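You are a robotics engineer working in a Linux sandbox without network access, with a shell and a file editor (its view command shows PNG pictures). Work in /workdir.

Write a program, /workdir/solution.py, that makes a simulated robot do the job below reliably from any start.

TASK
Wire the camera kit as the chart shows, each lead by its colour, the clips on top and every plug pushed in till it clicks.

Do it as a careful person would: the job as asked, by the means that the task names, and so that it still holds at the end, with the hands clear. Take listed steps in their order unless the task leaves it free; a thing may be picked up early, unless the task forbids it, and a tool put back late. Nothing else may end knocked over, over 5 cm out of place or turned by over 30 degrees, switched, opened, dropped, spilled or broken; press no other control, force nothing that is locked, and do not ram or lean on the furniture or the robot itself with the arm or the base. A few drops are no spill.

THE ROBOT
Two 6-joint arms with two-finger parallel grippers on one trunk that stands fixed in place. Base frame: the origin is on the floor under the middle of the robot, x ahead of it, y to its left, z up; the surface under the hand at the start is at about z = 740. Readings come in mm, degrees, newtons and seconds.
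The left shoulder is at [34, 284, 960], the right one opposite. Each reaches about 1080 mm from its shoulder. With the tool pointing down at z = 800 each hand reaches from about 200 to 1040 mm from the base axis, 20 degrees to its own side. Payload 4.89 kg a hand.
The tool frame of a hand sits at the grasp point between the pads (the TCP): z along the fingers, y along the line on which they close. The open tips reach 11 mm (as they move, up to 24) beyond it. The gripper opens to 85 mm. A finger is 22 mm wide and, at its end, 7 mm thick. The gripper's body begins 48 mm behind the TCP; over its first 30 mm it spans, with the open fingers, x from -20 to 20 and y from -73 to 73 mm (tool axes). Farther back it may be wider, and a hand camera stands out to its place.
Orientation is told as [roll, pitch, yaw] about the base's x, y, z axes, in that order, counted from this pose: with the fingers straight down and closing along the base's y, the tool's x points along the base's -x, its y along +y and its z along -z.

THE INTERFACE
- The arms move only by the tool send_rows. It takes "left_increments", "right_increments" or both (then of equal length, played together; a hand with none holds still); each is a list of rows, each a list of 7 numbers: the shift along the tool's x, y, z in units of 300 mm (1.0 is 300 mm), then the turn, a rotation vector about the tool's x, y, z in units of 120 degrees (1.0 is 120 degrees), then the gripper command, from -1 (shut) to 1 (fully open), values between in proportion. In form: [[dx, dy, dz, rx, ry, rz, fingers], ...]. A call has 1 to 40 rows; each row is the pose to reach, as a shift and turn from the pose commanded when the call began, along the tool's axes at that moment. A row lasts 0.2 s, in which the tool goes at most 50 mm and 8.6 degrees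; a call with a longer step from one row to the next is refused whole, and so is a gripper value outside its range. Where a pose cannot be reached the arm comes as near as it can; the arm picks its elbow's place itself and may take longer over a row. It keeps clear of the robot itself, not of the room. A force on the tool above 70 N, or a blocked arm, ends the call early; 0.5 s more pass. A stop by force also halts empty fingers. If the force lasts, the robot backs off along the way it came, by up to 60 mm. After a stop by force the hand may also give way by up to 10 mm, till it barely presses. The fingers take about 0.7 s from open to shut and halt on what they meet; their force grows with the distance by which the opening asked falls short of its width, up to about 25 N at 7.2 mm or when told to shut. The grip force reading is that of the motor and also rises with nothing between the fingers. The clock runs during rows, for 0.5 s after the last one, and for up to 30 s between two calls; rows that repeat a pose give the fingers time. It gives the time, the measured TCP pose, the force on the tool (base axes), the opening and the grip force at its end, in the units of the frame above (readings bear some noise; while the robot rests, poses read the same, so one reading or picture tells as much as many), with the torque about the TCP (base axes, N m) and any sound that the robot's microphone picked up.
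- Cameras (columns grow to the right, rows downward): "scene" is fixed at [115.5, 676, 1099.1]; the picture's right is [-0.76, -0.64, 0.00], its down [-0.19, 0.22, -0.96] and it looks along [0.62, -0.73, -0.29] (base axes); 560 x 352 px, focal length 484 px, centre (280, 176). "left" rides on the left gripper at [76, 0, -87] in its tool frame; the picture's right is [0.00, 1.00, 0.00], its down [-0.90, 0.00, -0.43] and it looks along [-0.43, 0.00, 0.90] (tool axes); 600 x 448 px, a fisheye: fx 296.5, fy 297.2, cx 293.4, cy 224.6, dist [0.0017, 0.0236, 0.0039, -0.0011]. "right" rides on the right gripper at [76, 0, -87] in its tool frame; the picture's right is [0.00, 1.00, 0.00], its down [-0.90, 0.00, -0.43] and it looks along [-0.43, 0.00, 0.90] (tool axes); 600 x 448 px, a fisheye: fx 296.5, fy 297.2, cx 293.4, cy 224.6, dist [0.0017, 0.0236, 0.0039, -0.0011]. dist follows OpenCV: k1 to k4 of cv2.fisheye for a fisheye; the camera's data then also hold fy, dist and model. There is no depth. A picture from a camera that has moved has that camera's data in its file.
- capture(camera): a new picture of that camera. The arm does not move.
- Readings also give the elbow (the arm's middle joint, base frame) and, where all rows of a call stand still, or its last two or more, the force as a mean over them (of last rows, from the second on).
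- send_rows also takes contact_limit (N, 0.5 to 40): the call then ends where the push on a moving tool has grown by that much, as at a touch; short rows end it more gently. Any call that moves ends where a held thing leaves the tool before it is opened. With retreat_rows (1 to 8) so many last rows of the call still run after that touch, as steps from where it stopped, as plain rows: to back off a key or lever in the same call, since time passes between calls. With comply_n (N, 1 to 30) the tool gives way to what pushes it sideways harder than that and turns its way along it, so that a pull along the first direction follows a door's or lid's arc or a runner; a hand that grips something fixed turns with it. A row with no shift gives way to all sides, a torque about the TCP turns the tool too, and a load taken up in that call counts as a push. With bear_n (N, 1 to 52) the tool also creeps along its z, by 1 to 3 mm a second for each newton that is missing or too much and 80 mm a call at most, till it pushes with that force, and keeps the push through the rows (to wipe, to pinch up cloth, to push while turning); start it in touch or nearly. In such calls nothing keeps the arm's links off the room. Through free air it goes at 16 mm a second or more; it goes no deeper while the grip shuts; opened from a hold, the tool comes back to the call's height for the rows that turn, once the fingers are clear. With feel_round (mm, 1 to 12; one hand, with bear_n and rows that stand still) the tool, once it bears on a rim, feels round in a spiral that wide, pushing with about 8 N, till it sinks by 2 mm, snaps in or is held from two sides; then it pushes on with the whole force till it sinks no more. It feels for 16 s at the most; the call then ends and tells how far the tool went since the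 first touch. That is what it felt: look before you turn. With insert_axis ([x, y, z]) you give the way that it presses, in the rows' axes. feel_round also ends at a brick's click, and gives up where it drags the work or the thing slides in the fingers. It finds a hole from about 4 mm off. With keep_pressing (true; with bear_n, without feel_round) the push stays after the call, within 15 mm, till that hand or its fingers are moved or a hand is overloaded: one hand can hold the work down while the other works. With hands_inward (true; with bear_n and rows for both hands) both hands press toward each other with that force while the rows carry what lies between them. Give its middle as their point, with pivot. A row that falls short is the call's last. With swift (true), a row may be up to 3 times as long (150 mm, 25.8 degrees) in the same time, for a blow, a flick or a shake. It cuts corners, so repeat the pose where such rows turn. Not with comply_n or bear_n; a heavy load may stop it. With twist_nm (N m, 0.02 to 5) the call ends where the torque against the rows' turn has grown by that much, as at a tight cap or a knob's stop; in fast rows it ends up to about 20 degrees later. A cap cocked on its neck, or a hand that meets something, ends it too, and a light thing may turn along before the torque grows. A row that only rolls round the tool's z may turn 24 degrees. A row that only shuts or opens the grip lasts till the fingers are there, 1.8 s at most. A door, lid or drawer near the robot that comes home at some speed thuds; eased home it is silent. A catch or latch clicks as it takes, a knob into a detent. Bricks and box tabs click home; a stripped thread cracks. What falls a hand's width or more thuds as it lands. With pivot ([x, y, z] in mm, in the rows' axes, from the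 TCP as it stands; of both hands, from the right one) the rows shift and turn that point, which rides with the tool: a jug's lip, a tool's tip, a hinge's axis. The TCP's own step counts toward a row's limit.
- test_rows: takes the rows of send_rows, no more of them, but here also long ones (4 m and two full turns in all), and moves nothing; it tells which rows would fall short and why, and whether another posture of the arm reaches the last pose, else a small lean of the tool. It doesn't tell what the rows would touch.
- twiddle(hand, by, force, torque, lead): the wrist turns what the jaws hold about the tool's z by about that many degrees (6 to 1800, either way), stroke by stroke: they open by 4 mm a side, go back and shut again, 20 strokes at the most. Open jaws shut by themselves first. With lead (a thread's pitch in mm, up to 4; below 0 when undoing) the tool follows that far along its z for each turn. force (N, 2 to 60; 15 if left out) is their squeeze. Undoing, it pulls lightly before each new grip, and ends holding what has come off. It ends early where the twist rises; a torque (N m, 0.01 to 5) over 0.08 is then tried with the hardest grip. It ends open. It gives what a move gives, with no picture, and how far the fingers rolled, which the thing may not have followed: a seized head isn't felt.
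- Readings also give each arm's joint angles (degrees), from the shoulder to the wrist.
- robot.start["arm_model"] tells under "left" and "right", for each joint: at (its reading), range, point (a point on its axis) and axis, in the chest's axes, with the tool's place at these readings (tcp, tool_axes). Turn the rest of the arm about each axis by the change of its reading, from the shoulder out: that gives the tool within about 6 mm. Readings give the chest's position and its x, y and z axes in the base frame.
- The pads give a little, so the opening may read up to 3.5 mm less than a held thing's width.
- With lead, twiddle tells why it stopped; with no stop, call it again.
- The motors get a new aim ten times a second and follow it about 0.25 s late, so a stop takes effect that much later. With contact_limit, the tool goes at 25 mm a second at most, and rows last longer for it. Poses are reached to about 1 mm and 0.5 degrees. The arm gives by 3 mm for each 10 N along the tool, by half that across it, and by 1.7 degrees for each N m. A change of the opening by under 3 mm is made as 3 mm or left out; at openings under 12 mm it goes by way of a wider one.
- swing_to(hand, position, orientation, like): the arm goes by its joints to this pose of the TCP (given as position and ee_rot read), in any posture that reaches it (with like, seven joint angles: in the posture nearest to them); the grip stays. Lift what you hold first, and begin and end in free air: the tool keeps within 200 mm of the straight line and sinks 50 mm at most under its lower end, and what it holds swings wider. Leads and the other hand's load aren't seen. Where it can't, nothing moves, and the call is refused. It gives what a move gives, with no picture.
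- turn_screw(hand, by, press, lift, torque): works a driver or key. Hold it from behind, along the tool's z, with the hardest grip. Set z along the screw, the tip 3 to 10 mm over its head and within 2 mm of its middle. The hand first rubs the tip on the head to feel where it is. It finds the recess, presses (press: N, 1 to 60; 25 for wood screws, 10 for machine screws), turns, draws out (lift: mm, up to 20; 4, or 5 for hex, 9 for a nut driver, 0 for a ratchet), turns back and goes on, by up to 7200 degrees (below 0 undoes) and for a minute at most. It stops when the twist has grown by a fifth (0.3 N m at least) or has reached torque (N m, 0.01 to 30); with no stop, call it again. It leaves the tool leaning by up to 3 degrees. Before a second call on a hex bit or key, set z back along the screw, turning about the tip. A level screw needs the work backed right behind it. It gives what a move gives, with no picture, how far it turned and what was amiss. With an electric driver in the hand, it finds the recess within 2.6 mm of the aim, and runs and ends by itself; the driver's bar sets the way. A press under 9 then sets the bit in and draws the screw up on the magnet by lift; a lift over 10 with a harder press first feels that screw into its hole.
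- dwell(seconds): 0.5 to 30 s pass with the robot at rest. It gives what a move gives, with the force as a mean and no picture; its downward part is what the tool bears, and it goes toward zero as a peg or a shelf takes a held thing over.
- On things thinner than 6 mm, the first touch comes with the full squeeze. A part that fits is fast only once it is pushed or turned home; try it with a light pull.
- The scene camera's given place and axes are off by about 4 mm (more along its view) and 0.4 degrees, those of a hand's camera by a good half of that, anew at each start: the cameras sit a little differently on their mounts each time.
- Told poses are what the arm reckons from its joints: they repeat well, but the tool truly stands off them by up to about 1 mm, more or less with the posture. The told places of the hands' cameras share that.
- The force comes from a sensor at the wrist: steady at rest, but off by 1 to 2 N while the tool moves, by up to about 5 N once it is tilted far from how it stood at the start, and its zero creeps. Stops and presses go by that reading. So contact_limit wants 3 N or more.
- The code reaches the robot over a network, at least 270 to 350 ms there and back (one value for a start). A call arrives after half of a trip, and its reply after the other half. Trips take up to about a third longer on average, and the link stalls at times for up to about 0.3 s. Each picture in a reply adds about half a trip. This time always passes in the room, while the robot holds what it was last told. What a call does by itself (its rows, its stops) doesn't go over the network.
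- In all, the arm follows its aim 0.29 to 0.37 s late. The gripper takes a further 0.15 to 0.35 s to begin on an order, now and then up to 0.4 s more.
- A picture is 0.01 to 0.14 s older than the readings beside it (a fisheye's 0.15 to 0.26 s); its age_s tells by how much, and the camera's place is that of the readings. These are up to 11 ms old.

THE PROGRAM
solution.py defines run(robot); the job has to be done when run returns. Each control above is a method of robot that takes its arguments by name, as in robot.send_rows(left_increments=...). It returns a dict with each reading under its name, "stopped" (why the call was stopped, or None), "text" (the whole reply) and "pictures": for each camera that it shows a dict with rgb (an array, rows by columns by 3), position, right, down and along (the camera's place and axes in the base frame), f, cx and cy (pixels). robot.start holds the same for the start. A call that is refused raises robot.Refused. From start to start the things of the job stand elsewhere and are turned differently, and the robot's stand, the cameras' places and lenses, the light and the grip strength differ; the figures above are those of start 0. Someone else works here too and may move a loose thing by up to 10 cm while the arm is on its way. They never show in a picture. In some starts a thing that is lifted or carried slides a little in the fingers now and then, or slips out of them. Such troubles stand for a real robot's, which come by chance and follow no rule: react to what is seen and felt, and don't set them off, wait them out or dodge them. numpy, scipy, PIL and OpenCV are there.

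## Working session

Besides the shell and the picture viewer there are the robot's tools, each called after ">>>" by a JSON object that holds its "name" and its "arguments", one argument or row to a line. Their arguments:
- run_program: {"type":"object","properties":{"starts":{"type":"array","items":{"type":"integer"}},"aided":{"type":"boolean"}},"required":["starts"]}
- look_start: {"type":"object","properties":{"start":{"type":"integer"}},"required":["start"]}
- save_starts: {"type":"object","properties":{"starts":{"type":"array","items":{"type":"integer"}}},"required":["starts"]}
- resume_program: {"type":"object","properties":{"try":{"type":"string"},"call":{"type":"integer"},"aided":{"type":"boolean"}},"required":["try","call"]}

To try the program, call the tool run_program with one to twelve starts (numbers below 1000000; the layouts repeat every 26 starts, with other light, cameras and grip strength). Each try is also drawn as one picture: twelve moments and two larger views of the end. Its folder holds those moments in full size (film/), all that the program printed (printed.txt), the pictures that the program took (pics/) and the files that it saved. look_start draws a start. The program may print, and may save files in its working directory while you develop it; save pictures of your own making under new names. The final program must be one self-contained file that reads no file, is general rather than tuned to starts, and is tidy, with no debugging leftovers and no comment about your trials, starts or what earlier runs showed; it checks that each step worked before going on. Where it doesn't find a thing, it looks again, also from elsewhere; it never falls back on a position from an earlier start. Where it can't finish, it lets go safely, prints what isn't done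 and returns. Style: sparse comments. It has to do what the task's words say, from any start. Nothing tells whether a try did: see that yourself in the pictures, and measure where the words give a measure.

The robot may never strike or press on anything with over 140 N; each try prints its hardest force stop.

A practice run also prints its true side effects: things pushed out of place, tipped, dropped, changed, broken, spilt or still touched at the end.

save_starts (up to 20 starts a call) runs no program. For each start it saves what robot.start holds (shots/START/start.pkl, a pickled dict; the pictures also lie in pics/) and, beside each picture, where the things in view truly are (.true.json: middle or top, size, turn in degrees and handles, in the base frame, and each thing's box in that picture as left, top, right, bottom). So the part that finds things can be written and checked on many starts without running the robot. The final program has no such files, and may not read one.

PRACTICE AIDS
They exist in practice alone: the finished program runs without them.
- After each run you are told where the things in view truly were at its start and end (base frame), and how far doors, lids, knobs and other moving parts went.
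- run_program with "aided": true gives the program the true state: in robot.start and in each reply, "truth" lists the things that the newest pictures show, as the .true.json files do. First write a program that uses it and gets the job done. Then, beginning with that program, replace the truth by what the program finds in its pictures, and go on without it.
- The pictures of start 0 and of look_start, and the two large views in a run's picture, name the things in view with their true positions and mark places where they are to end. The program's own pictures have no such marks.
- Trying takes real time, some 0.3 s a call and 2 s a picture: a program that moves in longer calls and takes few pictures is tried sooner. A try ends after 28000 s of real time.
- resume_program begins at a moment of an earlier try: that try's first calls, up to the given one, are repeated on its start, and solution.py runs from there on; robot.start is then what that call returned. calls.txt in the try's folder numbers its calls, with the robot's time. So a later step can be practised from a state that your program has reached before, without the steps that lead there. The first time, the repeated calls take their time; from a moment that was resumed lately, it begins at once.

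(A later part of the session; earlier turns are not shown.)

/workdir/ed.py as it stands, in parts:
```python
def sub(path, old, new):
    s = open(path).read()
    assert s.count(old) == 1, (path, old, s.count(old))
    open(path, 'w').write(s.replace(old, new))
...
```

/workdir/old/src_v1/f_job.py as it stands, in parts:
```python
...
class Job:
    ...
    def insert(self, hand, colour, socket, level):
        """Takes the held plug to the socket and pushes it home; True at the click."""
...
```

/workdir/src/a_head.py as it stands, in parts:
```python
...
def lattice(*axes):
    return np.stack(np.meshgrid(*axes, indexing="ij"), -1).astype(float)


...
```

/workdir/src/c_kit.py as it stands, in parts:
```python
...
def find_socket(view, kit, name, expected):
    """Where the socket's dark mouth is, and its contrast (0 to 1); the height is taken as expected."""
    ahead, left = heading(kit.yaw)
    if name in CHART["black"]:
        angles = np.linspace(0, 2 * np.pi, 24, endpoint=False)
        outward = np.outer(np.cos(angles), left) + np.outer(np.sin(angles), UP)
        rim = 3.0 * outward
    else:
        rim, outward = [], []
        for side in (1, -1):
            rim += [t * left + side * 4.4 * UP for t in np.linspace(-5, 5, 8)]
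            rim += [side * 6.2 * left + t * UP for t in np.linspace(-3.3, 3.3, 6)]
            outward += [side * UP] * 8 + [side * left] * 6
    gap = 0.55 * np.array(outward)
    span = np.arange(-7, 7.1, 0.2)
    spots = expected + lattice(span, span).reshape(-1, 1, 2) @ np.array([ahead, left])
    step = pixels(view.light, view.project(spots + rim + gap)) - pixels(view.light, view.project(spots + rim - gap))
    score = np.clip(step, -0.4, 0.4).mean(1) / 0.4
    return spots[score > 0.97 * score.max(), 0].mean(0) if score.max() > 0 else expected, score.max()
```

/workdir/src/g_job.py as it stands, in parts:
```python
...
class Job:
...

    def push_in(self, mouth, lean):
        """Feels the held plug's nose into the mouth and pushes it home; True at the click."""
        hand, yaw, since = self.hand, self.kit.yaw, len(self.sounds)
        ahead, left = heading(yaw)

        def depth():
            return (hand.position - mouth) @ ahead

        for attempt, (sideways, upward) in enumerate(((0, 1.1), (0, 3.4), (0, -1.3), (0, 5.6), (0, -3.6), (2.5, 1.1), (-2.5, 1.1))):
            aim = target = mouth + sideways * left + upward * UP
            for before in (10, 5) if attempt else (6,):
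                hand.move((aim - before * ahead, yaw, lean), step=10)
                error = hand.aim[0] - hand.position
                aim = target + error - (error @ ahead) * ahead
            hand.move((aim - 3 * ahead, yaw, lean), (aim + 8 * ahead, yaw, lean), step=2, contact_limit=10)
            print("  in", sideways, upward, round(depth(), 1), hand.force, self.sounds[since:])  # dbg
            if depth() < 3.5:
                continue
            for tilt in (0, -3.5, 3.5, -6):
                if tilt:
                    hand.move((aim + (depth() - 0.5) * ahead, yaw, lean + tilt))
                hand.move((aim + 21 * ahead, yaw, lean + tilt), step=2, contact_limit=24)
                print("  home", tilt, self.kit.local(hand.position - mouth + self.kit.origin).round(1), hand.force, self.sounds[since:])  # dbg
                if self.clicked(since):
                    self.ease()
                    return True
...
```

```bash
cd /workdir && sed -n 420,600p src/g_job.py; cat src/z_log.py build.sh ed.py
```

```text
    def line_up(self, colour, socket, origin, axes):
        """Finds the held plug and the socket in a picture: the mouth and the lean that levels the plug, or None if they don't fit.

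        origin and axes tell how the plug is expected to sit in the tool frame.
        """
        hand, kit, shape = self.hand, self.kit, shape_of(colour)
        ahead, left = heading(kit.yaw)
        mouth, lean = kit.socket(socket), hand.aim[2]
        for _ in range(3):
            view = hand.look()
            view.classify(kit.hidden(self.plugged))
            seen, seen_axes, dip, match = fit_held(view, shape, view.tcp + view.tool @ origin, axes @ view.tool.T)
            nose = seen + shape.tip * seen_axes[0]
            mouth, contrast = find_socket(view, kit, socket, mouth)
            print("  nose moved", (view.tool.T @ (nose - view.tcp) - hand.point).round(1), "dip", round(dip, 1), "match", round(match, 2), "socket", (mouth - kit.socket(socket)).round(1), round(contrast, 2), colour_held(view, seen, seen_axes), shape.keyed and clip_on_top(view, seen, seen_axes), hand.width)  # dbg
            if match < 0.5 or contrast < 0.4 or colour_held(view, seen, seen_axes) != colour:
                return None
            if shape.keyed and (hand.width < 2 * shape.half_width - 0.5 or not clip_on_top(view, seen, seen_axes)):
                return None
            # A finger may hide the edge of a mouth that lies to one side.
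            if abs((mouth - nose) @ left) < 1.2 + 2 * (contrast > 0.93):
                break
            hand.move((mouth - 20 * ahead, kit.yaw, lean))
        hand.point = view.tool.T @ (nose - view.tcp)
        level = lean - dip * ramp(abs(dip), 0.5, 2)
        home = mouth + (shape.tip - shape.front) * ahead + orientation(kit.yaw, level) @ (PINCH - hand.point), kit.yaw, level
        return (mouth, level) if -9 < dip < 16 and hand.stretch(*home) < 1.01 and not self.collides(*home, []) else None

    def take_aside(self, colour, socket):
        """Takes the held plug from its socket to a free place."""
        self.hand.point = PINCH
        place, yaw, lean = self.hand.aim
        places, cost = self.place_costs(Plug(colour, place, yaw), socket, yaw)
        self.carry(at_height(places[np.argmin(cost + 20 * (self.kit.local(places)[:, 0] > -75))], 25), yaw, lean)

    def connect(self, plug, socket, hold):
        """Takes a plug and plugs it in; one that doesn't go in is laid down again."""
        colour, shape, hand = plug.colour, shape_of(plug.colour), hold.hand
        if hand is not self.hand:
            self.hover(hold)
        taken = self.take(hold, 0.55 * hold.width)
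        self.disturbed(colour)
        if not taken:
            return False
        self.loose[colour] = [other for other in self.loose[colour] if apart(other.at, plug.at) > 10]
        tcp, tool = hand.measured
        origin, axes = tool.T @ (at_height(plug.at, shape.half_height) - tcp) * [1, 0, 1], orientation(0, hold.lean)
        hand.point = origin + shape.tip * axes[0]
        if self.carry(self.kit.socket(socket, 20), self.kit.yaw, hold.lean):
            aim = self.line_up(colour, socket, origin, axes)
            if aim and self.push_in(*aim):
                self.plugged.add(socket)
                hand.let_go(NARROW)
                return True
            self.take_aside(colour, socket)
        else:  # dbg
            print("  carry failed", hand.force, hand.width, hand.reply["stopped"])  # dbg
        self.set_down()
        self.loose[colour].append(Plug(colour, at_height(hand.aim[0], shape.half_height), hand.aim[1]))
        return False

    def step(self, colour):
        """Plugs in one end of a lead, or else brings a plug to lie better; whether a plug went in."""
        plugs = self.locate(colour)
        print(colour, self.setbacks[colour], [(self.kit.local(p.at)[:2].round().tolist(), round(p.yaw), round(float(p.score), 2)) for p in plugs])  # dbg
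        if not plugs:
            return False
        glimpsed, socket = self.next_end(colour, plugs)
        plug = self.close_look(glimpsed, socket) if glimpsed.score else glimpsed
        if plug is None:
            print("  gone")  # dbg
            if self.setbacks[colour] % 2:
                self.shift(Plug(colour, glimpsed.at, glimpsed.yaw), socket)
            return False
        for name in self.open_sockets(colour):
            if self.kit.encloses(name, plug):
                print("  is in", name)  # dbg
                self.plugged.add(name)
                self.loose[colour].remove(plug)
                self.press(name, seen=True)
                return name in self.plugged
        hold = self.hold_on(plug, socket)
        print("  close", socket, self.kit.local(plug.at)[:2].round(1), round(plug.yaw), round(plug.score, 2), self.surface.clutter(self.in_the_way(plug), plug.at, plug.yaw, 14, 28, True).round(), hold and (hold.hand.side, round(apart(hold.spot, plug.at)), bool(hold.raised), hold.lean))  # dbg
        if hold:
            return self.connect(plug, socket, hold)
        self.shift(plug, socket)
        return False

    # Checking

    def press(self, socket, seen):
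        """Takes a seated plug once more and pushes it home; whether it had come loose.

        Where the fingers can't get at the socket, it goes by whether the lead was seen in it.
        """
        place, yaw = self.kit.socket(socket, 25), self.kit.yaw
        hand, lean = min(((hand, lean) for lean in LEANS for hand in self.hands), key=lambda o: self.effort(o[0], (place, yaw, o[1])) - o[1])
        self.use(hand)
        hand.travel(at_height(place, HOVER - 25), yaw, lean)
        hand.move((place + 30 * UP, yaw, lean))
        hand.move((place, yaw, lean), step=4, contact_limit=5)
        home, since = seen, len(self.sounds)
        if hand.position[2] < place[2] + 7:
            hand.grip(0.0)
            home = hand.width > 11
            if home:
                hand.shift(16 * heading(yaw)[0], step=2, contact_limit=22)
                home = self.clicked(since) or (hand.position - place) @ heading(yaw)[0] < 6
                self.ease()
        print("press", socket, hand.width, self.kit.local(hand.position).round(1), home, self.sounds[since:])  # dbg
        hand.let_go(NARROW)
        if not home:
            self.plugged.discard(socket)
        return not home or self.clicked(since)

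    def in_doubt(self):
        """The sockets that a fresh look doesn't show their lead coming out of."""
        self.surface.sharpness[:] = 0
        for left in sorted((150, -270), key=lambda left: apart(self.kit.place([0, left, 0]), self.hand.tcp)):
            self.look_over(-110, left)
        before = lattice(np.arange(-62, -47, 2), np.arange(-9, 10), [0])[:, :, 0]
        return [name for colour, sockets in CHART.items() for name in sockets if name in self.plugged
                and self.surface.sample(self.surface.layers[colour], self.kit.socket(name) + before).max(1).mean() < 0.3]

    def check(self):
        """Tries the plugs that are in doubt, and the others too till every pop that was heard is accounted for."""
        pops = sum(text.count("pop") for text in self.sounds)
        self.sounds.clear()
        doubts = self.in_doubt()
        for socket in doubts + [name for name in SOCKETS if name in self.plugged and name not in doubts]:
            if socket in doubts or pops > 0:
                pops -= self.press(socket, seen=socket not in doubts)

    def work(self):
        for _ in range(60):
            if len(self.plugged) < len(SOCKETS) and not self.heard("pop"):
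                self.lead = self.next_lead()
                done = self.step(self.lead)
                self.setbacks[self.lead] = 0 if done else self.setbacks[self.lead] + 1
            else:
                self.check()
                if len(self.plugged) == len(SOCKETS) and not self.heard("pop"):
                    return

    def finish(self):
        if self.hand and self.hand.opening == 0:
            self.set_down()
        for hand in self.hands:
            self.park(hand)


def run(robot):
    job = Job(robot)
    try:
        if job.survey():
            job.work()
    except robot.Refused as refusal:
        print("a move was refused:", refusal)
    job.finish()
    missing = [name for name in SOCKETS if name not in job.plugged]
    if missing:
        print("not done: no plug in", ", ".join(missing))


_run = run
def run(robot):
    import pickle, time, traceback
    log = []
    def strip(r):
        r = dict(r)
        if r.get("pictures"):
            r["pictures"] = {k: {a: b for a, b in p.items() if a != "rgb"} for k, p in r["pictures"].items()}
        return r
    class Spy:
        start = robot.start
        Refused = robot.Refused
        def __getattr__(self, name):
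            def call(**kw):
                t = time.time()
                if log and log[-1][2].get('t', 0) > 1000:
                    raise SystemExit('debug cap')
                r = getattr(robot, name)(**kw)
                log.append((name, kw, strip(r), time.time() - t))
                return r
            return call
    import builtins
    def say(*a):
        with open("say.txt", "a") as f:
            builtins.print(f"[{len(log)}]", *a, file=f)
        if "not done" in str(a[0]) or a[0] == "real":
            builtins.print(*a)
    globals()["print"] = say
    t0 = time.time()
    try:
        _run(Spy())
    except SystemExit:
        say('not done: debug cap')
    finally:
        pickle.dump((strip(robot.start), log), open("log.pkl", "wb"))
        say("real", round(time.time() - t0), "in calls", round(sum(x[3] for x in log)), "pictures", sum(x[0] == "capture" for x in log), round(sum(x[3] for x in log if x[0] == "capture")))
#!/bin/bash
cd /workdir
if [ "$1" = final ]; then cat src/[a-y]_*.py | grep -v '# dbg$' > solution.py; else cat src/[a-y]_*.py src/z_log.py > solution.py; fi
python3 -m py_compile solution.py && wc -l solution.py
def sub(path, old, new):
    s = open(path).read()
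    assert s.count(old) == 1, (path, old, s.count(old))
    open(path, 'w').write(s.replace(old, new))
def between(path, a, b, new):
    s = open(path).read()
    i = s.index(a); j = s.index(b, i)
    open(path, 'w').write(s[:i] + new + s[j:])
A, B, C, D, E, F, G = ['src/' + n for n in 'a_head.py b_cam.py c_kit.py d_plug.py e_surface.py f_hand.py g_job.py'.split()]
```

```bash
cd /workdir && cat src/e_surface.py src/f_hand.py
```

```text
class Surface:
    """The table from above: a layer for each lead's colour, and one for anything at all."""

    CELL = 1.5

    def __init__(self, kit):
        self.kit = kit
        ahead, left = (np.arange(low - 30, high + 30, self.CELL) for low, high in WORKTOP.T)
        self.cells = kit.place(lattice(ahead, left, [3.0])[:, :, 0])
        self.layers = {name: np.zeros(self.cells.shape[:2], np.float32) for name in [*CHART, "things"]}
        self.sharpness = np.zeros(self.cells.shape[:2], np.float32)

    def update(self, view, plugged):
        height = view.origin[2] - TABLE
        distance = np.linalg.norm(self.cells - view.origin, axis=2)
        sharpness = height / distance ** 2 * (view.sample(view.free, self.cells) > 0.99) * (distance < 1.8 * height)
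        better = sharpness > self.sharpness
        self.sharpness[better] = sharpness[better]
        self.layers["things"][better] = view.sample(view.things, self.cells)[better]
        for colour, sockets in CHART.items():
            # A cable sags from a seated plug to the table.
            reach = np.min([apart(self.cells, self.kit.socket(name)) if name in plugged else distance + 1e3 for name in sockets], 0)
            rise = (SOCKET_HEIGHT - 3) * np.exp(-(np.maximum(reach - 40, 0) / 60) ** 2)
            self.layers[colour][better] = view.sample(view.maps[colour], self.cells + rise[..., None] * UP)[better]

    def moved(self, colour):
        self.sharpness *= 0.25
        self.layers[colour][:] = 0

    def index(self, points):
        return (self.kit.local(points)[..., :2] - WORKTOP[0] + 30) / self.CELL

    def sample(self, layer, points):
        return map_coordinates(layer, np.moveaxis(self.index(points), -1, 0), order=1)

    def obstacles(self, colours, traces=()):
        """Two layers without specks: some leads with some traced cables, and those leads' plugs alone."""
        layers = [ramp(self.layers[colour], 0.35, 0.7) for colour in colours]
        layers = [layer * ramp(cv2.GaussianBlur(layer, (0, 0), 6), 0.07, 0.11) for layer in layers]
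        leads = np.max(layers, 0)
        for spots in traces:
            cv2.polylines(leads, [self.index(spots)[:, ::-1].round().astype(np.int32)], False, 1.0, 2)
        return leads, np.max([cv2.morphologyEx(layer, cv2.MORPH_OPEN, disk(7)) for layer in layers], 0)

    def crowd(self, obstacles):
        """A layer that grows from 0 to 1 toward the obstacles."""
        taken = cv2.GaussianBlur(obstacles[0], (0, 0), 1.0) > 0.4
        gap = cv2.distanceTransform((~taken).astype(np.uint8), cv2.DIST_L2, 3) * self.CELL
        return ramp(gap, 34, 12).astype(np.float32)

    def clutter(self, obstacles, spot, yaw, width, ahead=12.5, own=False):
        """The areas (mm2) of what bars a hold, and of cables under the fingertips; own counts the lead itself among those."""
        side = opening_for(width) / 2 + 9
        grid = lattice(np.arange(-12.5, ahead), np.arange(-side, side + 0.1))
        points, across = spot + grid @ np.array(heading(yaw)), np.abs(grid[..., 1])
        leads, plugs = (self.sample(layer, points) for layer in obstacles)
        anything = self.sample(self.layers["things"], points) * (across > width / 2 + 6) * own
        between = across < 4.5
        beside = ~between & (grid[..., 0] < 13)
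        return np.array([(leads * between + plugs * beside).sum(), (np.maximum(leads, anything) * beside).sum()])

    def covers(self, obstacles, colour, spots):
        """Whether the obstacles lie across a traced cable."""
        fine = np.linspace(spots[:-1], spots[1:], 4)
        return np.any(self.sample(obstacles[0], fine) - self.sample(self.layers[colour], fine) > 0.5)

    def trace(self, colour, spot, yaw):
        """Follows a cable from a spot along a heading: its points, 5 mm apart, and their headings."""
        own = self.layers[colour]
        trail = own + 0.3 * np.max([self.layers[other] for other in all_but(colour)], 0)
        turns, steps, shifts = np.arange(-25, 26, 2.5), np.arange(3, 16), np.arange(-4, 4.1, 0.5)
        spots, yaws, sure = [spot], [yaw], 1
        for _ in range(int((LEAD - 40) / 5)):
            score = self.sample(trail, np.array([spot + np.outer(steps, heading(yaw + turn)[0]) for turn in turns])).mean(1)
            if score.max() < 0.2 or len(spots) > sure + 12:
                break
            yaw += 0.7 * turns[score > 0.9 * score.max()].mean()
            spot = spot + 5 * heading(yaw)[0]
            across = spot + np.outer(shifts, heading(yaw)[1])
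            weight = self.sample(own, across) + 0.02
            spot = (spot + weight @ across / weight.sum()) / 2
            spots.append(spot)
            yaws.append(yaw)
            if weight.max() > 0.4:
                sure = len(spots)
        return np.array(spots[:sure]), np.array(yaws[:sure])

    def cable_at(self, colour, spot, yaw):
        """The middle and heading of the cable near a spot, and how surely it is there (0 to 1)."""
        trials = [(spot + shift * heading(yaw)[1], yaw + turn) for shift in np.arange(-10, 10.1, 0.5) for turn in range(-24, 25, 4)]
        strip = lattice(np.arange(-11, 12, 2), [-1.2, 0, 1.2])
        scores = self.sample(self.layers[colour], np.array([at + strip @ np.array(heading(angle)) for at, angle in trials])).mean((1, 2))
        return *trials[scores.argmax()], scores.max()


def all_but(colour):
    return [other for other in CHART if other != colour]


def opening_for(width):
    return NARROW if width > 2 * CABLE else 13.0


# Boxes round the nearly shut gripper and its camera: from, to, half width, and height over the fingertips from, to.
GRIPPER = [(-11, 11, 21, 0, 38), (-20, 20, 26, 38, 72), (-14, 14, 44, 42, 72), (-20, 20, 70, 72, 102),
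           (-45, 45, 70, 102, 130), (-105, -40, 25, 85, 130)]
GRIPPER_POINTS = np.vstack([lattice(-np.linspace(back, front, 7), np.linspace(-half, half, 13), TIP - np.linspace(low, high, 6)).reshape(-1, 3)
                            for back, front, half, low, high in GRIPPER])


def standing(lean):
    """The pinch point's height when the fingertips stand on the table."""
    return (TIP - PINCH[2]) * np.cos(np.radians(lean)) + 11 * abs(np.sin(np.radians(lean)))


class Hand:
    """One arm with its gripper and camera.

    A stop is (place, yaw, lean); its place is that of self.point, which rides with the tool.
    """

    WRIST, REACH, TWIST = 242.0, 912.0, 165.0

    def __init__(self, robot, side, sounds):
        self.robot, self.side, self.sounds = robot, side, sounds
        self.sign = 1 if side == "left" else -1
        self.shoulder = np.add(robot.start["chest position"], robot.start["arm_model"][side]["point"][0])
        self.reply = robot.start
        self.tcp, self.axes = self.measured
        self.point = PINCH
        self.opening = NARROW
        picture = robot.start["pictures"][side]
        self.told_offset = picture["position"] - self.tcp - self.tool_axes(picture) @ CAMERA_AT
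        place, match = locate_camera(picture, self.width)
        self.camera_at = place if match > 0.7 else CAMERA_AT

    @property
    def measured(self):
        roll, lean, yaw = self.reply[self.side + "_ee_rot"]
        return np.array(self.reply[self.side + "_position"], float), orientation(yaw, lean, roll)

    @property
    def position(self):
        tcp, axes = self.measured
        return tcp + axes @ self.point

    @property
    def force(self):
        return np.array(self.reply[self.side + "_force"], float)

    @property
    def width(self):
        return self.reply[self.side + "_gripper_width"]

    @property
    def aim(self):
        """The stop commanded last."""
        _, lean, yaw = Rotation.from_matrix(self.axes @ FINGERS_DOWN).as_euler("xyz", degrees=True)
        bearing = self.bearing(self.tcp)
        return self.tcp + self.axes @ self.point, bearing + wrap(yaw - bearing), lean

    def bearing(self, place):
        """The yaw at which the last joint is in the middle of its range."""
        x, y, _ = place - self.shoulder
        return np.degrees(np.arctan2(y, x)) + 12 * self.sign

    def stretch(self, place, yaw, lean):
        """The share of the arm's reach that the pinch point takes at a stop."""
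        if abs(yaw - self.bearing(place)) > self.TWIST:
            return np.inf
        return np.linalg.norm(place - orientation(yaw, lean)[:, 2] * (self.WRIST + PINCH[2]) - self.shoulder) / self.REACH

    @staticmethod
    def tool_axes(picture):
        return Rotation.from_matrix(np.array([picture["right"], picture["down"], picture["along"]]).T @ CAMERA_AXES).as_matrix()

    def look(self):
        reply = self.robot.capture(camera=self.side)
        self.listen(reply)
        picture = reply["pictures"][self.side]
        axes = self.tool_axes(picture)
        tcp = picture["position"] - self.told_offset - axes @ CAMERA_AT
        view = View(picture, tcp + axes @ self.camera_at, CAMERA_AXES @ axes.T)
        view.tcp, view.tool = tcp, axes
        return view

    def listen(self, reply):
        if reply.get("heard"):
            self.sounds.append(str(reply["heard"]))

    def poses(self, stops, step):
        """TCP poses, a row apart, through the stops."""
        poses, last = [], np.hstack(self.aim)
        for stop in map(np.hstack, stops):
            change = stop - last
            count = max(1, int(np.ceil(max(np.linalg.norm(change[:3]) / step, np.linalg.norm(change[3:]) / 7.5))))
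            for between in np.linspace(last, stop, count + 1)[1:]:
                axes = orientation(*between[3:])
                poses.append((between[:3] - axes @ self.point, axes))
            last = stop
        return poses

    def rows(self, poses):
        grip = self.opening / 42.5 - 1
        return [[*(self.axes.T @ (tcp - self.tcp) / 300).tolist(),
                 *(Rotation.from_matrix(self.axes.T @ axes).as_rotvec(degrees=True) / 120).tolist(), grip] for tcp, axes in poses]

    def arrived(self, reply, pose):
        """Takes in the reply to rows that end in a pose; whether the hand got there."""
        self.reply = reply
        self.listen(reply)
        (tcp, axes), (true_tcp, true_axes) = pose, self.measured
        if reply["stopped"] or "out of reach" in reply["text"] or np.linalg.norm(tcp - true_tcp) > 12:
            self.tcp, self.axes = true_tcp, true_axes
            return False
        trust = 0.3 * (np.linalg.norm(self.force) < 3)
        slip = Rotation.from_matrix(axes.T @ true_axes).as_rotvec()
        self.tcp, self.axes = tcp + trust * (true_tcp - tcp), axes @ Rotation.from_rotvec(trust * slip).as_matrix()
        return True

    def follow(self, poses, **options):
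        for first in range(0, len(poses), 40):
            part = poses[first:first + 40]
            if not self.arrived(self.robot.send_rows(**{self.side + "_increments": self.rows(part)}, **options), part[-1]):
                return False
        return True

    def move(self, *stops, step=42.0, **options):
        """Goes through the stops; False if something ended the move early."""
        return self.follow(self.poses(stops, step), **options)

    def shift(self, offset, **options):
        place, yaw, lean = self.aim
        return self.move((place + offset, yaw, lean), **options)

    def grip(self, opening):
        self.opening = opening
        self.follow([(self.tcp, self.axes)])

    def rise(self):
        """The stop, if one is needed, that lifts the hand clear."""
        place, yaw, lean = self.aim
        return [(at_height(place, HOVER - 25), yaw, lean)] if place[2] < TABLE + HOVER - 30 else []

    def travel(self, place, yaw, lean):
        """Goes to a stop in free air, or as near as the arm reaches."""
        for _ in range(30):
            if not 1 < self.stretch(place, yaw, lean) < np.inf:
                break
            place = place + 5 * (self.shoulder - place) * [1, 1, 0] / apart(self.shoulder, place)
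        self.opening = NARROW
        return self.move(*self.rise(), (place, yaw, lean))

    def back_toward(self, place, length):
        """Slackens a cable that has snagged on the way from a place."""
        way = (place - self.aim[0]) * [1, 1, 0]
        self.shift(way * min(1, length / max(np.linalg.norm(way), 1)), step=10)

    def let_go(self, opening):
        """Opens the fingers and lifts them clear, giving way to a cable that is taut round them."""
        self.point = PINCH
        self.grip(opening)
        for height in (self.aim[0][2] - TABLE + 35, HOVER - 25):
            place, yaw, lean = self.aim
            self.move((at_height(place, height), yaw, lean), step=20)
            for _ in range(3):
                pull = self.force * [1, 1, 0]
                if np.linalg.norm(pull) > 3.5:
                    print("  hooked", self.force, round(height))  # dbg
                    self.shift(20 * pull / np.linalg.norm(pull), step=5, contact_limit=8)


def move_together(robot, plans):
    """Moves both hands at once; plans maps a hand to its stops."""
    paths = {hand: hand.poses(stops, 42.0) for hand, stops in plans.items()}
    count = max(len(path) for path in paths.values())
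    paths = {hand: path + path[-1:] * (count - len(path)) for hand, path in paths.items()}
    for first in range(0, count, 40):
        parts = {hand: path[first:first + 40] for hand, path in paths.items()}
        reply = robot.send_rows(**{hand.side + "_increments": hand.rows(part) for hand, part in parts.items()})
        if not all([hand.arrived(reply, part[-1]) for hand, part in parts.items()]):
            return
```

```bash
cd /workdir && cat src/d_plug.py; cat t13.py sm.py sy.sh rp.py; ls; ls tries 2>/dev/null | tail -30
```

```text
@dataclass(eq=False)
class Shape:
    """A plug along its axis, from the point that the fingers take."""
    rear: float
    front: float
    tip: float
    half_width: float
    half_height: float
    keyed: bool

    def sections(self):
        """Level slices of the coloured parts: rear, front, half width, height."""
        h = self.half_height
        if self.keyed:
            body = [(self.rear, self.front, self.half_width, z) for z in np.linspace(0.7, 2 * h - 0.7, 4)]
        else:
            body = [(self.rear, self.front, h * np.cos(a), h + h * np.sin(a)) for a in np.radians([-60, -30, 0, 30, 60])]
        return body + [(self.rear - 5, self.rear + 3, 3.7, h), (self.rear - 10, self.rear, 3.0, h), (self.rear - 22, self.rear, 2.2, h)]


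RJ45 = Shape(rear=-10.0, front=16.0, tip=28.5, half_width=7.0, half_height=6.0, keyed=True)
BARREL = Shape(rear=-11.0, front=17.0, tip=25.0, half_width=6.5, half_height=6.5, keyed=False)


def shape_of(colour):
    return BARREL if colour == "black" else RJ45


@dataclass(eq=False)
class Plug:
    colour: str
    at: np.ndarray
    yaw: float
    score: float = 0.0
    range: float = 0.0
    fresh: bool = False


def silhouette(shape, spot, yaw, points, eye):
    """Signed distance of points on a level plane from the plug's outline as seen from the eye."""
    ahead, left = heading(yaw)
    offset = points - spot
    lean = (spot - eye) / (eye[2] - spot[2])
    along, across = offset @ ahead, offset @ left
    distance = np.inf
    for rear, front, half, height in shape.sections():
        shift = lean * (TABLE + height - spot[2])
        a = np.abs(along - shift @ ahead - (rear + front) / 2) - (front - rear) / 2 + 1.5
        b = np.abs(across - shift @ left) - half + 1.5
        distance = np.minimum(distance, np.hypot(np.maximum(a, 0), np.maximum(b, 0)) + np.minimum(np.maximum(a, b), 0) - 1.5)
    return distance


def fit_plug(view, colour, spot, known):
    """Fits the plug's outline to the colour map near a spot; known weighs the pixels that tell."""
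    shape = shape_of(colour)
    blur = max(0.5, np.linalg.norm(spot - view.origin) / 330)

    def drawn(at, yaw, points):
        return 1 / (1 + np.exp(np.clip(silhouette(shape, at, yaw, points, view.origin) / blur * 2, -30, 30)))

    def patch(at, yaw, size):
        ahead, left = heading(yaw)
        grid = lattice(np.arange(-30 - size, 27 + size), np.arange(-13 - size, 14 + size))
        return grid, at + grid @ np.array([ahead, left])

    best = (-np.inf,)
    for yaw in range(-180, 180, 12):
        _, points = patch(spot, yaw, 12)
        model = drawn(spot, yaw, patch(spot, yaw, 0)[1]).astype(np.float32)
        signed = (2 * view.sample(view.maps[colour], points) - 0.8) * view.sample(known, points)
        match = cv2.matchTemplate(signed, model - 0.25, cv2.TM_CCORR)
        i, j = np.unravel_index(match.argmax(), match.shape)
        best = max(best, (match[i, j], yaw, tuple(points[i + 30, j + 13])))
    yaw, at = float(best[1]), np.array(best[2])

    for _ in range(2):
        grid, points = patch(at, yaw, 0)
        seen, weight = view.sample(view.maps[colour], points), view.sample(known, points)
        if shape.keyed:
            lean = (at - view.origin) / (view.origin[2] - at[2]) * 7 @ np.array(heading(yaw)).T
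            weight = weight * ~((grid[..., 0] - lean[0] > shape.front - 10) & (np.abs(grid[..., 1] - lean[1]) < 3.8))
        fit = least_squares(lambda q: ((drawn(at + [q[0], q[1], 0], yaw + q[2], points) - seen) * weight).ravel(),
                            np.zeros(3), loss="soft_l1", f_scale=0.4, max_nfev=12)
        at, yaw = at + [fit.x[0], fit.x[1], 0], yaw + fit.x[2]
    model = drawn(at, yaw, points)
    shared = (np.minimum(model, seen) * weight).sum()
    missing, extra = (np.maximum(model - seen, 0) * weight).sum(), (np.maximum(seen - model, 0) * weight).sum()
    score = shared / (shared + missing + 0.5 * extra + 0.2 * (model * (1 - weight)).sum() + 1e-6)

    def along_axis(ahead, left, up):
        return at + lattice(ahead, left, [up])[:, :, 0] @ np.array([*heading(yaw), UP])

    nose = along_axis(np.arange(shape.front + 2, shape.tip + 1), [-2, -1, 0, 1, 2], 2.0 * shape.keyed)
    if shape.keyed:
        shine = ramp(view.sample(view.white, nose).mean(), 0.1, 0.5)
    else:
        body = np.median(view.sample(view.light, along_axis([-4, 0, 4], [-3, 0, 3], 0.0)))
        shine = ramp(view.sample(view.light, nose).max() - body, 0.25, 0.5)
    shine = max(shine, 0.5 * (1 - view.sample(known, nose).mean()))
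    return Plug(colour, at, wrap(yaw), score * (0.75 + 0.25 * shine), np.linalg.norm(at - view.origin), True)


def find_plugs(view, colour, kit):
    """The loose plugs of one colour in a view, best first."""
    height = view.origin[2] - TABLE
    span = np.arange(-1, 1, 1.5 / min(1.4 * height, 520)) * min(1.4 * height, 520)
    plane = view.origin * [1, 1, 0] + lattice(span, span, [TABLE + shape_of(colour).half_height])[:, :, 0]
    crowded = cv2.blur(view.sample(view.things, plane), (35, 35)) > 0.6 * cv2.blur(view.sample(view.free, plane), (35, 35))
    usable = ~crowded & (apart(plane, view.origin) < 1.4 * height) & kit.on_worktop(plane, -15)
    known = (view.free * (1 - cv2.dilate(view.others(colour), np.ones((3, 3))))).astype(np.float32)
    window = disk(9).astype(np.float32) / disk(9).sum()
    mass = cv2.filter2D(view.sample(view.maps[colour] * known, plane) * usable, -1, window)
    mass /= np.maximum(cv2.filter2D(view.sample(known, plane), -1, window), 0.6)
    plugs = []
    for _ in range(8):
        if mass.max() < 0.55 or sum(plug.score > 0.8 for plug in plugs) == 2:
            break
        i, j = np.unravel_index(mass.argmax(), mass.shape)
        cv2.circle(mass, (int(j), int(i)), 10, 0.0, -1)
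        fit = fit_plug(view, colour, plane[i, j], known)
        rivals = [plug for plug in plugs if apart(plug.at, fit.at) < 12]
        if fit.score > max([0.6] + [plug.score for plug in rivals]):
            plugs = [plug for plug in plugs if plug not in rivals] + [fit]
    return sorted(plugs, key=lambda plug: -plug.score)[:2]


def straight(start, end, way, count):
    """Samples of an edge and of its mirror image, each with the way across it."""
    return [[point * mirror, np.multiply(way, mirror)] for point in np.linspace(start, end, count) for mirror in ([1, 1, 1], [1, -1, 1])]


def rounded(x, radius, angles):
    return [[(x, radius * np.sin(a), radius * np.cos(a)), (0, np.sin(a), np.cos(a))] for a in np.radians(angles)]


# The edges that the hand's camera sees on a plug between the pads.
HELD_EDGES = {
    RJ45: np.array(straight((28.5, 1, 3), (28.5, 4.6, 3), (1, 0, 0), 3) + straight((16, 3.9, 5), (16, 5.6, 5), (1, 0, 0), 3)
                   + straight((9.3, 0.3, 7), (9.3, 1.7, 7), (1, 0, 0), 3) + straight((11, 2.8, 6.8), (14, 2.8, 6.4), (0, 1, 0), 2)
                   + straight((-10, 4.9, -6), (-10, 6, -6), (1, 0, 0), 2) + straight((-10, 1, 6), (-10, 5, 6), (1, 0, 0), 2)
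                   + straight((-16, 3.4, 0), (-19, 3.1, 0), (0, 1, 0), 2) + straight((-22, 2.2, 0), (-24, 2.2, 0), (0, 1, 0), 1)
                   + rounded(-20, 3, [-35, -12, 12, 35])),
    BARREL: np.array(rounded(25, 1.7, [-50, -25, 0, 25, 50]) + straight((23, 1.6, 0), (24.3, 1.6, 0), (0, 1, 0), 2)
                     + rounded(16, 6.5, [-45, -30, -8, 0, 8, 30, 45]) + rounded(-12, 6.5, [-30, -10, 10, 30])
                     + straight((-17, 3.1, 0), (-20, 2.6, 0), (0, 1, 0), 3) + straight((-22.5, 2.1, 0), (-24, 2.1, 0), (0, 1, 0), 2)
                     + rounded(-20.7, 2.7, [-35, -12, 12, 35])),
}


def fit_held(view, shape, origin, axes):
    """A held plug's origin and axes (rows), how far its nose has dipped from the pose expected, and the match (0 to 1)."""
    logs = np.log(cv2.GaussianBlur(view.picture["rgb"].astype(np.float32), (0, 0), 0.6) + 12)
    points, ways = HELD_EDGES[shape].transpose(1, 0, 2)

    def middle(pose):
        """The picture hardly tells the height; a plug that dips has lain nose down on the table, so it sits higher."""
        return origin + (pose[..., :3] + 0.3 * np.maximum(pose[..., 3:], 0) * UP) @ axes

    def drawn(pose, points):
        c, s = np.cos(np.radians(pose[..., 3:])), np.sin(np.radians(pose[..., 3:]))
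        x, y, z = points.T
        return view.project(middle(pose)[..., None, :] + np.stack(np.broadcast_arrays(c * x + s * z, y, c * z - s * x), -1) @ axes)

    def contrast(uv, gap):
        sides = [cv2.remap(logs, (uv + side * gap).astype(np.float32), None, cv2.INTER_LINEAR) for side in (1, -1)]
        return np.linalg.norm(sides[0] - sides[1], axis=-1)

    normal = drawn(np.zeros(4), points + 0.1 * ways) - drawn(np.zeros(4), points)
    normal /= np.linalg.norm(normal, axis=1, keepdims=True)
    poses = lattice(np.arange(-9, 9.1, 0.5), np.arange(-0.8, 0.9, 0.4), [-1, 0, 1, 2], np.arange(-14, 19, 1.5)).reshape(-1, 4)
    match = np.sqrt(np.minimum(contrast(drawn(poses, points), 0.9 * normal) / 0.8, 1)).mean(1)
    best = (match - 0.003 * np.sum((poses / [3.0, 1.0, 0.8, 6.0]) ** 2, 1)).argmax()
    pose = poses[best]
    steps = np.arange(-1.6, 1.61, 0.1)
    for _ in range(2):
        across = drawn(pose, points)[:, None] + steps[:, None] * normal[:, None]
        rise = contrast(across, 0.7 * normal[:, None])
        edges = across[np.arange(len(points)), rise.argmax(1)]
        weight = ramp(rise.max(1), 0.04, 0.25) * (np.abs(steps[rise.argmax(1)]) < 1.55)
        pose = least_squares(lambda q: np.append(((drawn(q, points) - edges) * normal).sum(1) * weight, q / [5.0, 1.7, 0.33, 10.0]),
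                             pose, loss="soft_l1", f_scale=0.4).x
    dipped = Rotation.from_euler("y", pose[3], degrees=True).as_matrix().T @ axes
    return middle(pose), dipped, pose[3], match[best]


def clip_on_top(view, origin, axes):
    """Whether the pale clip shows on the front of a plug's body."""
    front, rear = (view.sample(view.pallor, origin + lattice(ahead, np.arange(-2, 3), [5.5])[:, :, 0] @ axes).mean(0)
                   for ahead in ([12, 13, 14], [1, 3, 5]))
    return (front - rear).max() > 0.25


def colour_held(view, origin, axes):
    """The colour of the plug between the pads."""
    spine = origin + lattice(np.arange(-22, 4), [-1.5, 0, 1.5], [3.0])[:, :, 0] @ axes
    shares = {name: view.sample(image, spine).mean() for name, image in view.unmasked.items()} | {"black": 0.35}
    return max(shares, key=shares.get)


"""Offline: plan a shift for every loose plug after some captures."""
from rp import *
import sys, time
for a in sys.argv[1:]:
    n,_,cs=a.partition(':'); r=Run(n); r.Refused=Exception; job=Job(r); job.kit=r.kit; job.surface=Surface(job.kit); job.hand=job.hands[0]
    for c in ([int(x) for x in cs.split(',')] if cs else r.calls[:4]): job.note(r.view(c))
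    for colour in CHART:
        for p,s in ([job.next_end(colour, job.loose[colour])] if job.loose[colour] else []):
            t=time.time(); job.plan_shift(p,s); job.viewpoint(p.at,p.yaw); print('    ',s,job.kit.local(p.at).round(), round(time.time()-t,1))
"""Summary of runs by their debug prints."""
import glob, re, sys, pickle, numpy as np
for d in sorted(sum((glob.glob('runs/'+a+'*') for a in sys.argv[1:]),[]), key=lambda d:(d[5:8], int(d.split('start')[1]))):
    t=open(d+'/say.txt').read(); st,log=pickle.load(open(d+'/log.pkl','rb'))
    heard=[str(x[2].get('heard')) for x in log if x[2].get('heard')]
    n=lambda p: len(re.findall(p,t))
    stops=[x[2]['stopped'].split(': ')[-1][:30] for x in log if x[2].get('stopped') and 'as was asked' not in x[2]['stopped']]
    print(d[5:], 't', round(max(x[2].get('t',0) for x in log)), 'steps', n(r'\] order'), 'shift', n('pull plan'), 'stopped', n('pull stopped'), 'nopull', n('no pull'), 'nohold', n('no hold'), 'gone', n('gone'), 'carryfail', n('carry failed'), 'looks', n('nose moved'), 'first', n(r'in 0 1.1'), 'retry', n(r'  in ')-n(r'in 0 1.1'), 'tilt', n(r'home -?[36]'), 'press', n(r'\] press'), 'heard', {h:heard.count(h) for h in set(heard)}, set(stops) or '', 'NOT DONE' if 'not done' in t else '')
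#!/bin/bash
# short view of a run's prints: only the steps that did not go in at once
python3 - "$@" <<'PY'
import sys,re
t=open('/workdir/runs/'+sys.argv[1]+'/say.txt').read()
lo=int(sys.argv[2]) if len(sys.argv)>2 else 0; hi=int(sys.argv[3]) if len(sys.argv)>3 else 9999
for b in re.split(r'(?m)^(?=\[\d+\] order)',t):
    L=[l for l in b.splitlines() if not re.match(r'\[\d+\] (order|    )',l)]
    if not L: continue
    n=int(L[0][1:L[0].index(']')])
    if not lo<=n<=hi: continue
    easy=len(L)==6 and 'snap' in L[-1]
    print('\n'.join(l[:170] for l in (L[1:2] if easy else L))+(' OK' if easy else ''))
PY
"""Offline replay helpers: pictures of a run by call number."""
import glob, pickle, re, cv2, numpy as np
exec(''.join(open(f).read() for f in sorted(glob.glob('/workdir/src/[a-y]_*.py'))))
import lib
def rgb(path): return cv2.imread(path)[:, :, ::-1].copy()
class Run:
    def __init__(s, name):
        s.name = name; d = f'/workdir/runs/{name}'
        s.start, s.log = pickle.load(open(d + '/log.pkl', 'rb'))
        files = [f for f in sorted(glob.glob(d + '/pics/*.png')) if '/000_' not in f]
        calls = [i + 1 for i, x in enumerate(s.log) if x[0] == 'capture']
        s.files = dict(zip(calls, files)); s.calls = calls
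        for c in s.start['pictures']: s.start['pictures'][c]['rgb'] = rgb(f'{d}/pics/000_{c}.png')
        s.hands = {}
        for side in ('left', 'right'):
            s.hands[side] = Hand(s, side, [])
        s._kit = None
    def capture(s, camera):
        r = dict(s.log[s.cur - 1][2]); r['pictures'] = {camera: dict(r['pictures'][camera], rgb=rgb(s.files[s.cur]))}
        return r
    def view(s, call):
        s.cur = call; side = s.log[call - 1][1]['camera']
        return s.hands[side].look()
    def truth(s, call): return s.log[call - 1][2].get('truth', [])
    @property
    def kit(s):
        if s._kit is None: s._kit = find_kit([s.view(c) for c in s.calls[:2]])
        return s._kit
def sheet(ims, cols, path, labels=None):
    ims = [np.ascontiguousarray(i) for i in ims]
    if labels:
        for i, l in zip(ims, labels): cv2.putText(i, str(l), (4, 16), 0, .55, (255, 255, 255), 3); cv2.putText(i, str(l), (4, 16), 0, .55, (0, 0, 0), 1)
    while len(ims) % cols: ims.append(np.zeros_like(ims[0]))
    lib.save(path, np.vstack([np.hstack(ims[i:i + cols]) for i in range(0, len(ims), cols)]))
if __name__ == '__main__':
    import sys
    ims = []; lab = []
    for a in sys.argv[1:]:
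        n, cs = a.split(':'); r = Run(n)
        for c in cs.split(','):
            ims.append(rgb(r.files[int(c)])[::-1, ::-1]); lab.append(f'{n} {c}')
    sheet(ims, 2 if len(ims) < 5 else 3, 'v/s.png', lab)
__pycache__
base.py
build.sh
cal.py
crop.py
dbg.py
ds.py
ds2.py
ed.py
ev.py
ev2.py
ev3.py
ev4.py
geo.py
inhand.py
lg.py
lib.py
mkresume.py
mont.py
old
pics
rp.py
rs.py
runs
seq.py
shots
show.py
sm.py
solution.py
src
start0
sy.sh
t1.py
t10.py
t11.py
t12.py
t13.py
t14.py
t15.py
t16.py
t17.py
t18.py
t19.py
t2.py
t20.py
t3.py
t4.py
t5.py
t6.py
t7.py
t8.py
t9.py
tbl.py
top.py
v
```

```bash
cd /workdir && cat > /tmp/e1.py <<'EOF'
import sys; sys.path.insert(0,'/workdir')
from ed import *
sub(C, '''    span = np.arange(-7, 7.1, 0.2)
    spots = expected + lattice(span, span).reshape(-1, 1, 2) @ np.array([ahead, left])''',
'''    spots = expected + lattice(np.arange(-12, 12.1, 0.2), np.arange(-7, 7.1, 0.2)).reshape(-1, 1, 2) @ np.array([ahead, left])''')
sub(G, 'def push_in(self, mouth, lean):', 'def push_in(self, shape, mouth, lean):')
sub(G, '            if depth() < 3.5:\n', '            if depth() < 0.27 * (shape.tip - shape.front):\n')
sub(G, 'self.push_in(*aim)', 'self.push_in(shape, *aim)')
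EOF
python3 /tmp/e1.py; grep -h "  in " runs/02[01]*/say.txt | awk '{print $5}' | sort -n | uniq -c | tr '\n' ';'; echo; grep -h -A1 "  in " runs/02[01]*/say.txt | grep -B1 home | grep "  in " | awk '$5<5.5' | head -40; ls runs | tail -30; ls shots | head -40 | tr '\n' ' '
```

```text
      1 -4.1;      1 -4.0;      1 -3.9;      1 -3.8;      1 -3.7;      1 -3.5;      2 -3.4;      1 -2.4;      1 -1.7;      1 -1.3;      3 -1.2;      2 -1.1;      1 -1.0;      2 -0.9;      2 -0.8;      1 0.1;      1 0.4;      1 0.9;      1 2.3;      1 2.8;      1 2.9;      1 3.0;      1 3.1;      2 3.3;      4 3.4;      1 3.5;      5 3.6;      4 3.7;      5 3.8;      3 3.9;      7 4.0;      9 4.1;      4 4.2;      3 4.3;      1 4.4;      5 4.5;      2 4.6;      1 4.8;      3 5.0;      3 5.1;      2 5.2;      2 5.3;      7 5.4;      3 5.5;      5 5.6;      6 5.7;      5 5.8;      3 5.9;      2 6.0;      7 6.1;      8 6.2;      5 6.3;     10 6.4;     12 6.5;     12 6.6;     20 6.7;     24 6.8;     17 6.9;     14 7.0;     13 7.1;      7 7.2;      2 7.3;      1 7.4;      1 7.5;      1 7.8;
[19]   in 0 1.1 5.4 [-7.   0.2 -1.9] []
[124]   in 0 1.1 4.1 [ 0.8  0.3 -0.1] []
[140]   in 0 1.1 3.8 [ 0.6 -0.1 -0.5] []
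[214]   in 0 1.1 3.6 [-1.9  0.1 -1.1] []
[230]   in 0 1.1 3.7 [ 0.4 -0.4  0.1] []
[172]   in 0 1.1 4.6 [-0.9  0.  -0.3] []
[188]   in 0 1.1 4.1 [ 0.2  0.2 -0.3] []
[160]   in 0 1.1 4.2 [-9.5  0.4 -0.2] []
[177]   in 0 1.1 4.5 [-10.1   0.6  -0.3] []
[152]   in 0 1.1 5.3 [-6.2  1.5  0.6] []
[156]   in 0 3.4 5.1 [-1.2 -0.2 -0.9] []
[277]   in 0 1.1 3.6 [-0.7  0.6 -0.5] []
[293]   in 0 1.1 3.8 [-0.6  1.   0.6] []
[83]   in 0 1.1 5.4 [-7.7 -0.4 -1.4] []
[117]   in 0 1.1 4.2 [-0.9 -0.6  0.2] []
[173]   in 0 1.1 4.3 [-1.5  0.3 -0.1] []
[189]   in 0 1.1 4.6 [-9.5 -0.8  0.4] []
[106]   in 0 1.1 3.5 [-0.5 -1.6 -1.3] []
[127]   in 0 1.1 4.0 [-0.1 -0.3 -2.6] []
[161]   in 0 1.1 4.0 [-0.4 -0.1  0.6] []
[174]   in 0 1.1 4.5 [ 0.4 -1.   0. ] []
[190]   in 0 1.1 4.8 [-0.1  0.2 -0.3] []
[157]   in 0 1.1 4.0 [ 1.6 -0.7 -0.6] []
[188]   in 0 1.1 4.1 [ 0.3 -0.9 -0.5] []
[124]   in 0 1.1 3.6 [-0.6  0.   0.6] []
[154]   in 0 1.1 3.6 [0.  0.4 1. ] []
[189]   in 0 1.1 5.4 [-6.2  0.4 -0.8] []
[139]   in 0 1.1 4.2 [ 0.3 -0.1 -1.2] []
[186]   in 0 1.1 4.1 [ 0.6 -0.1  0. ] []
[202]   in 0 1.1 3.8 [-1.   0.  -0.3] []
[146]   in 0 3.4 5.0 [-8.9 -0.5  2.4] []
[170]   in 0 1.1 4.0 [ 1.6 -0.8 -1.7] []
[186]   in 0 1.1 4.1 [ 0.2 -1.2 -0.7] []
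[122]   in 0 1.1 4.5 [-0.3  0.   0. ] []
[138]   in 0 1.1 4.5 [-0.2  0.   0.2] []
[161]   in 0 1.1 4.0 [-0.3 -0.3  0.2] []
[177]   in 0 1.1 4.1 [-0.3 -0.9 -0.3] []
[121]   in 0 1.1 3.9 [-0.4  0.4 -0.4] []
[137]   in 0 1.1 4.1 [-1.1  0.5  0. ] []
[172]   in 0 1.1 5.0 [-9.3 -1.8  0.3] []
017_start35
017_start36
017_start37
017_start38
018_start28
019_start28
020_start28
020_start34
020_start39
020_start40
020_start41
020_start42
020_start43
020_start44
020_start53
020_start54
020_start56
020_start60
021_start45
021_start46
021_start47
021_start48
021_start49
021_start50
021_start51
021_start52
021_start55
021_start57
021_start58
021_start59
0 1 10 11 12 13 14 15 16 17 18 19 2 20 21 22 23 24 25 3 4 5 6 7 8 9 
```

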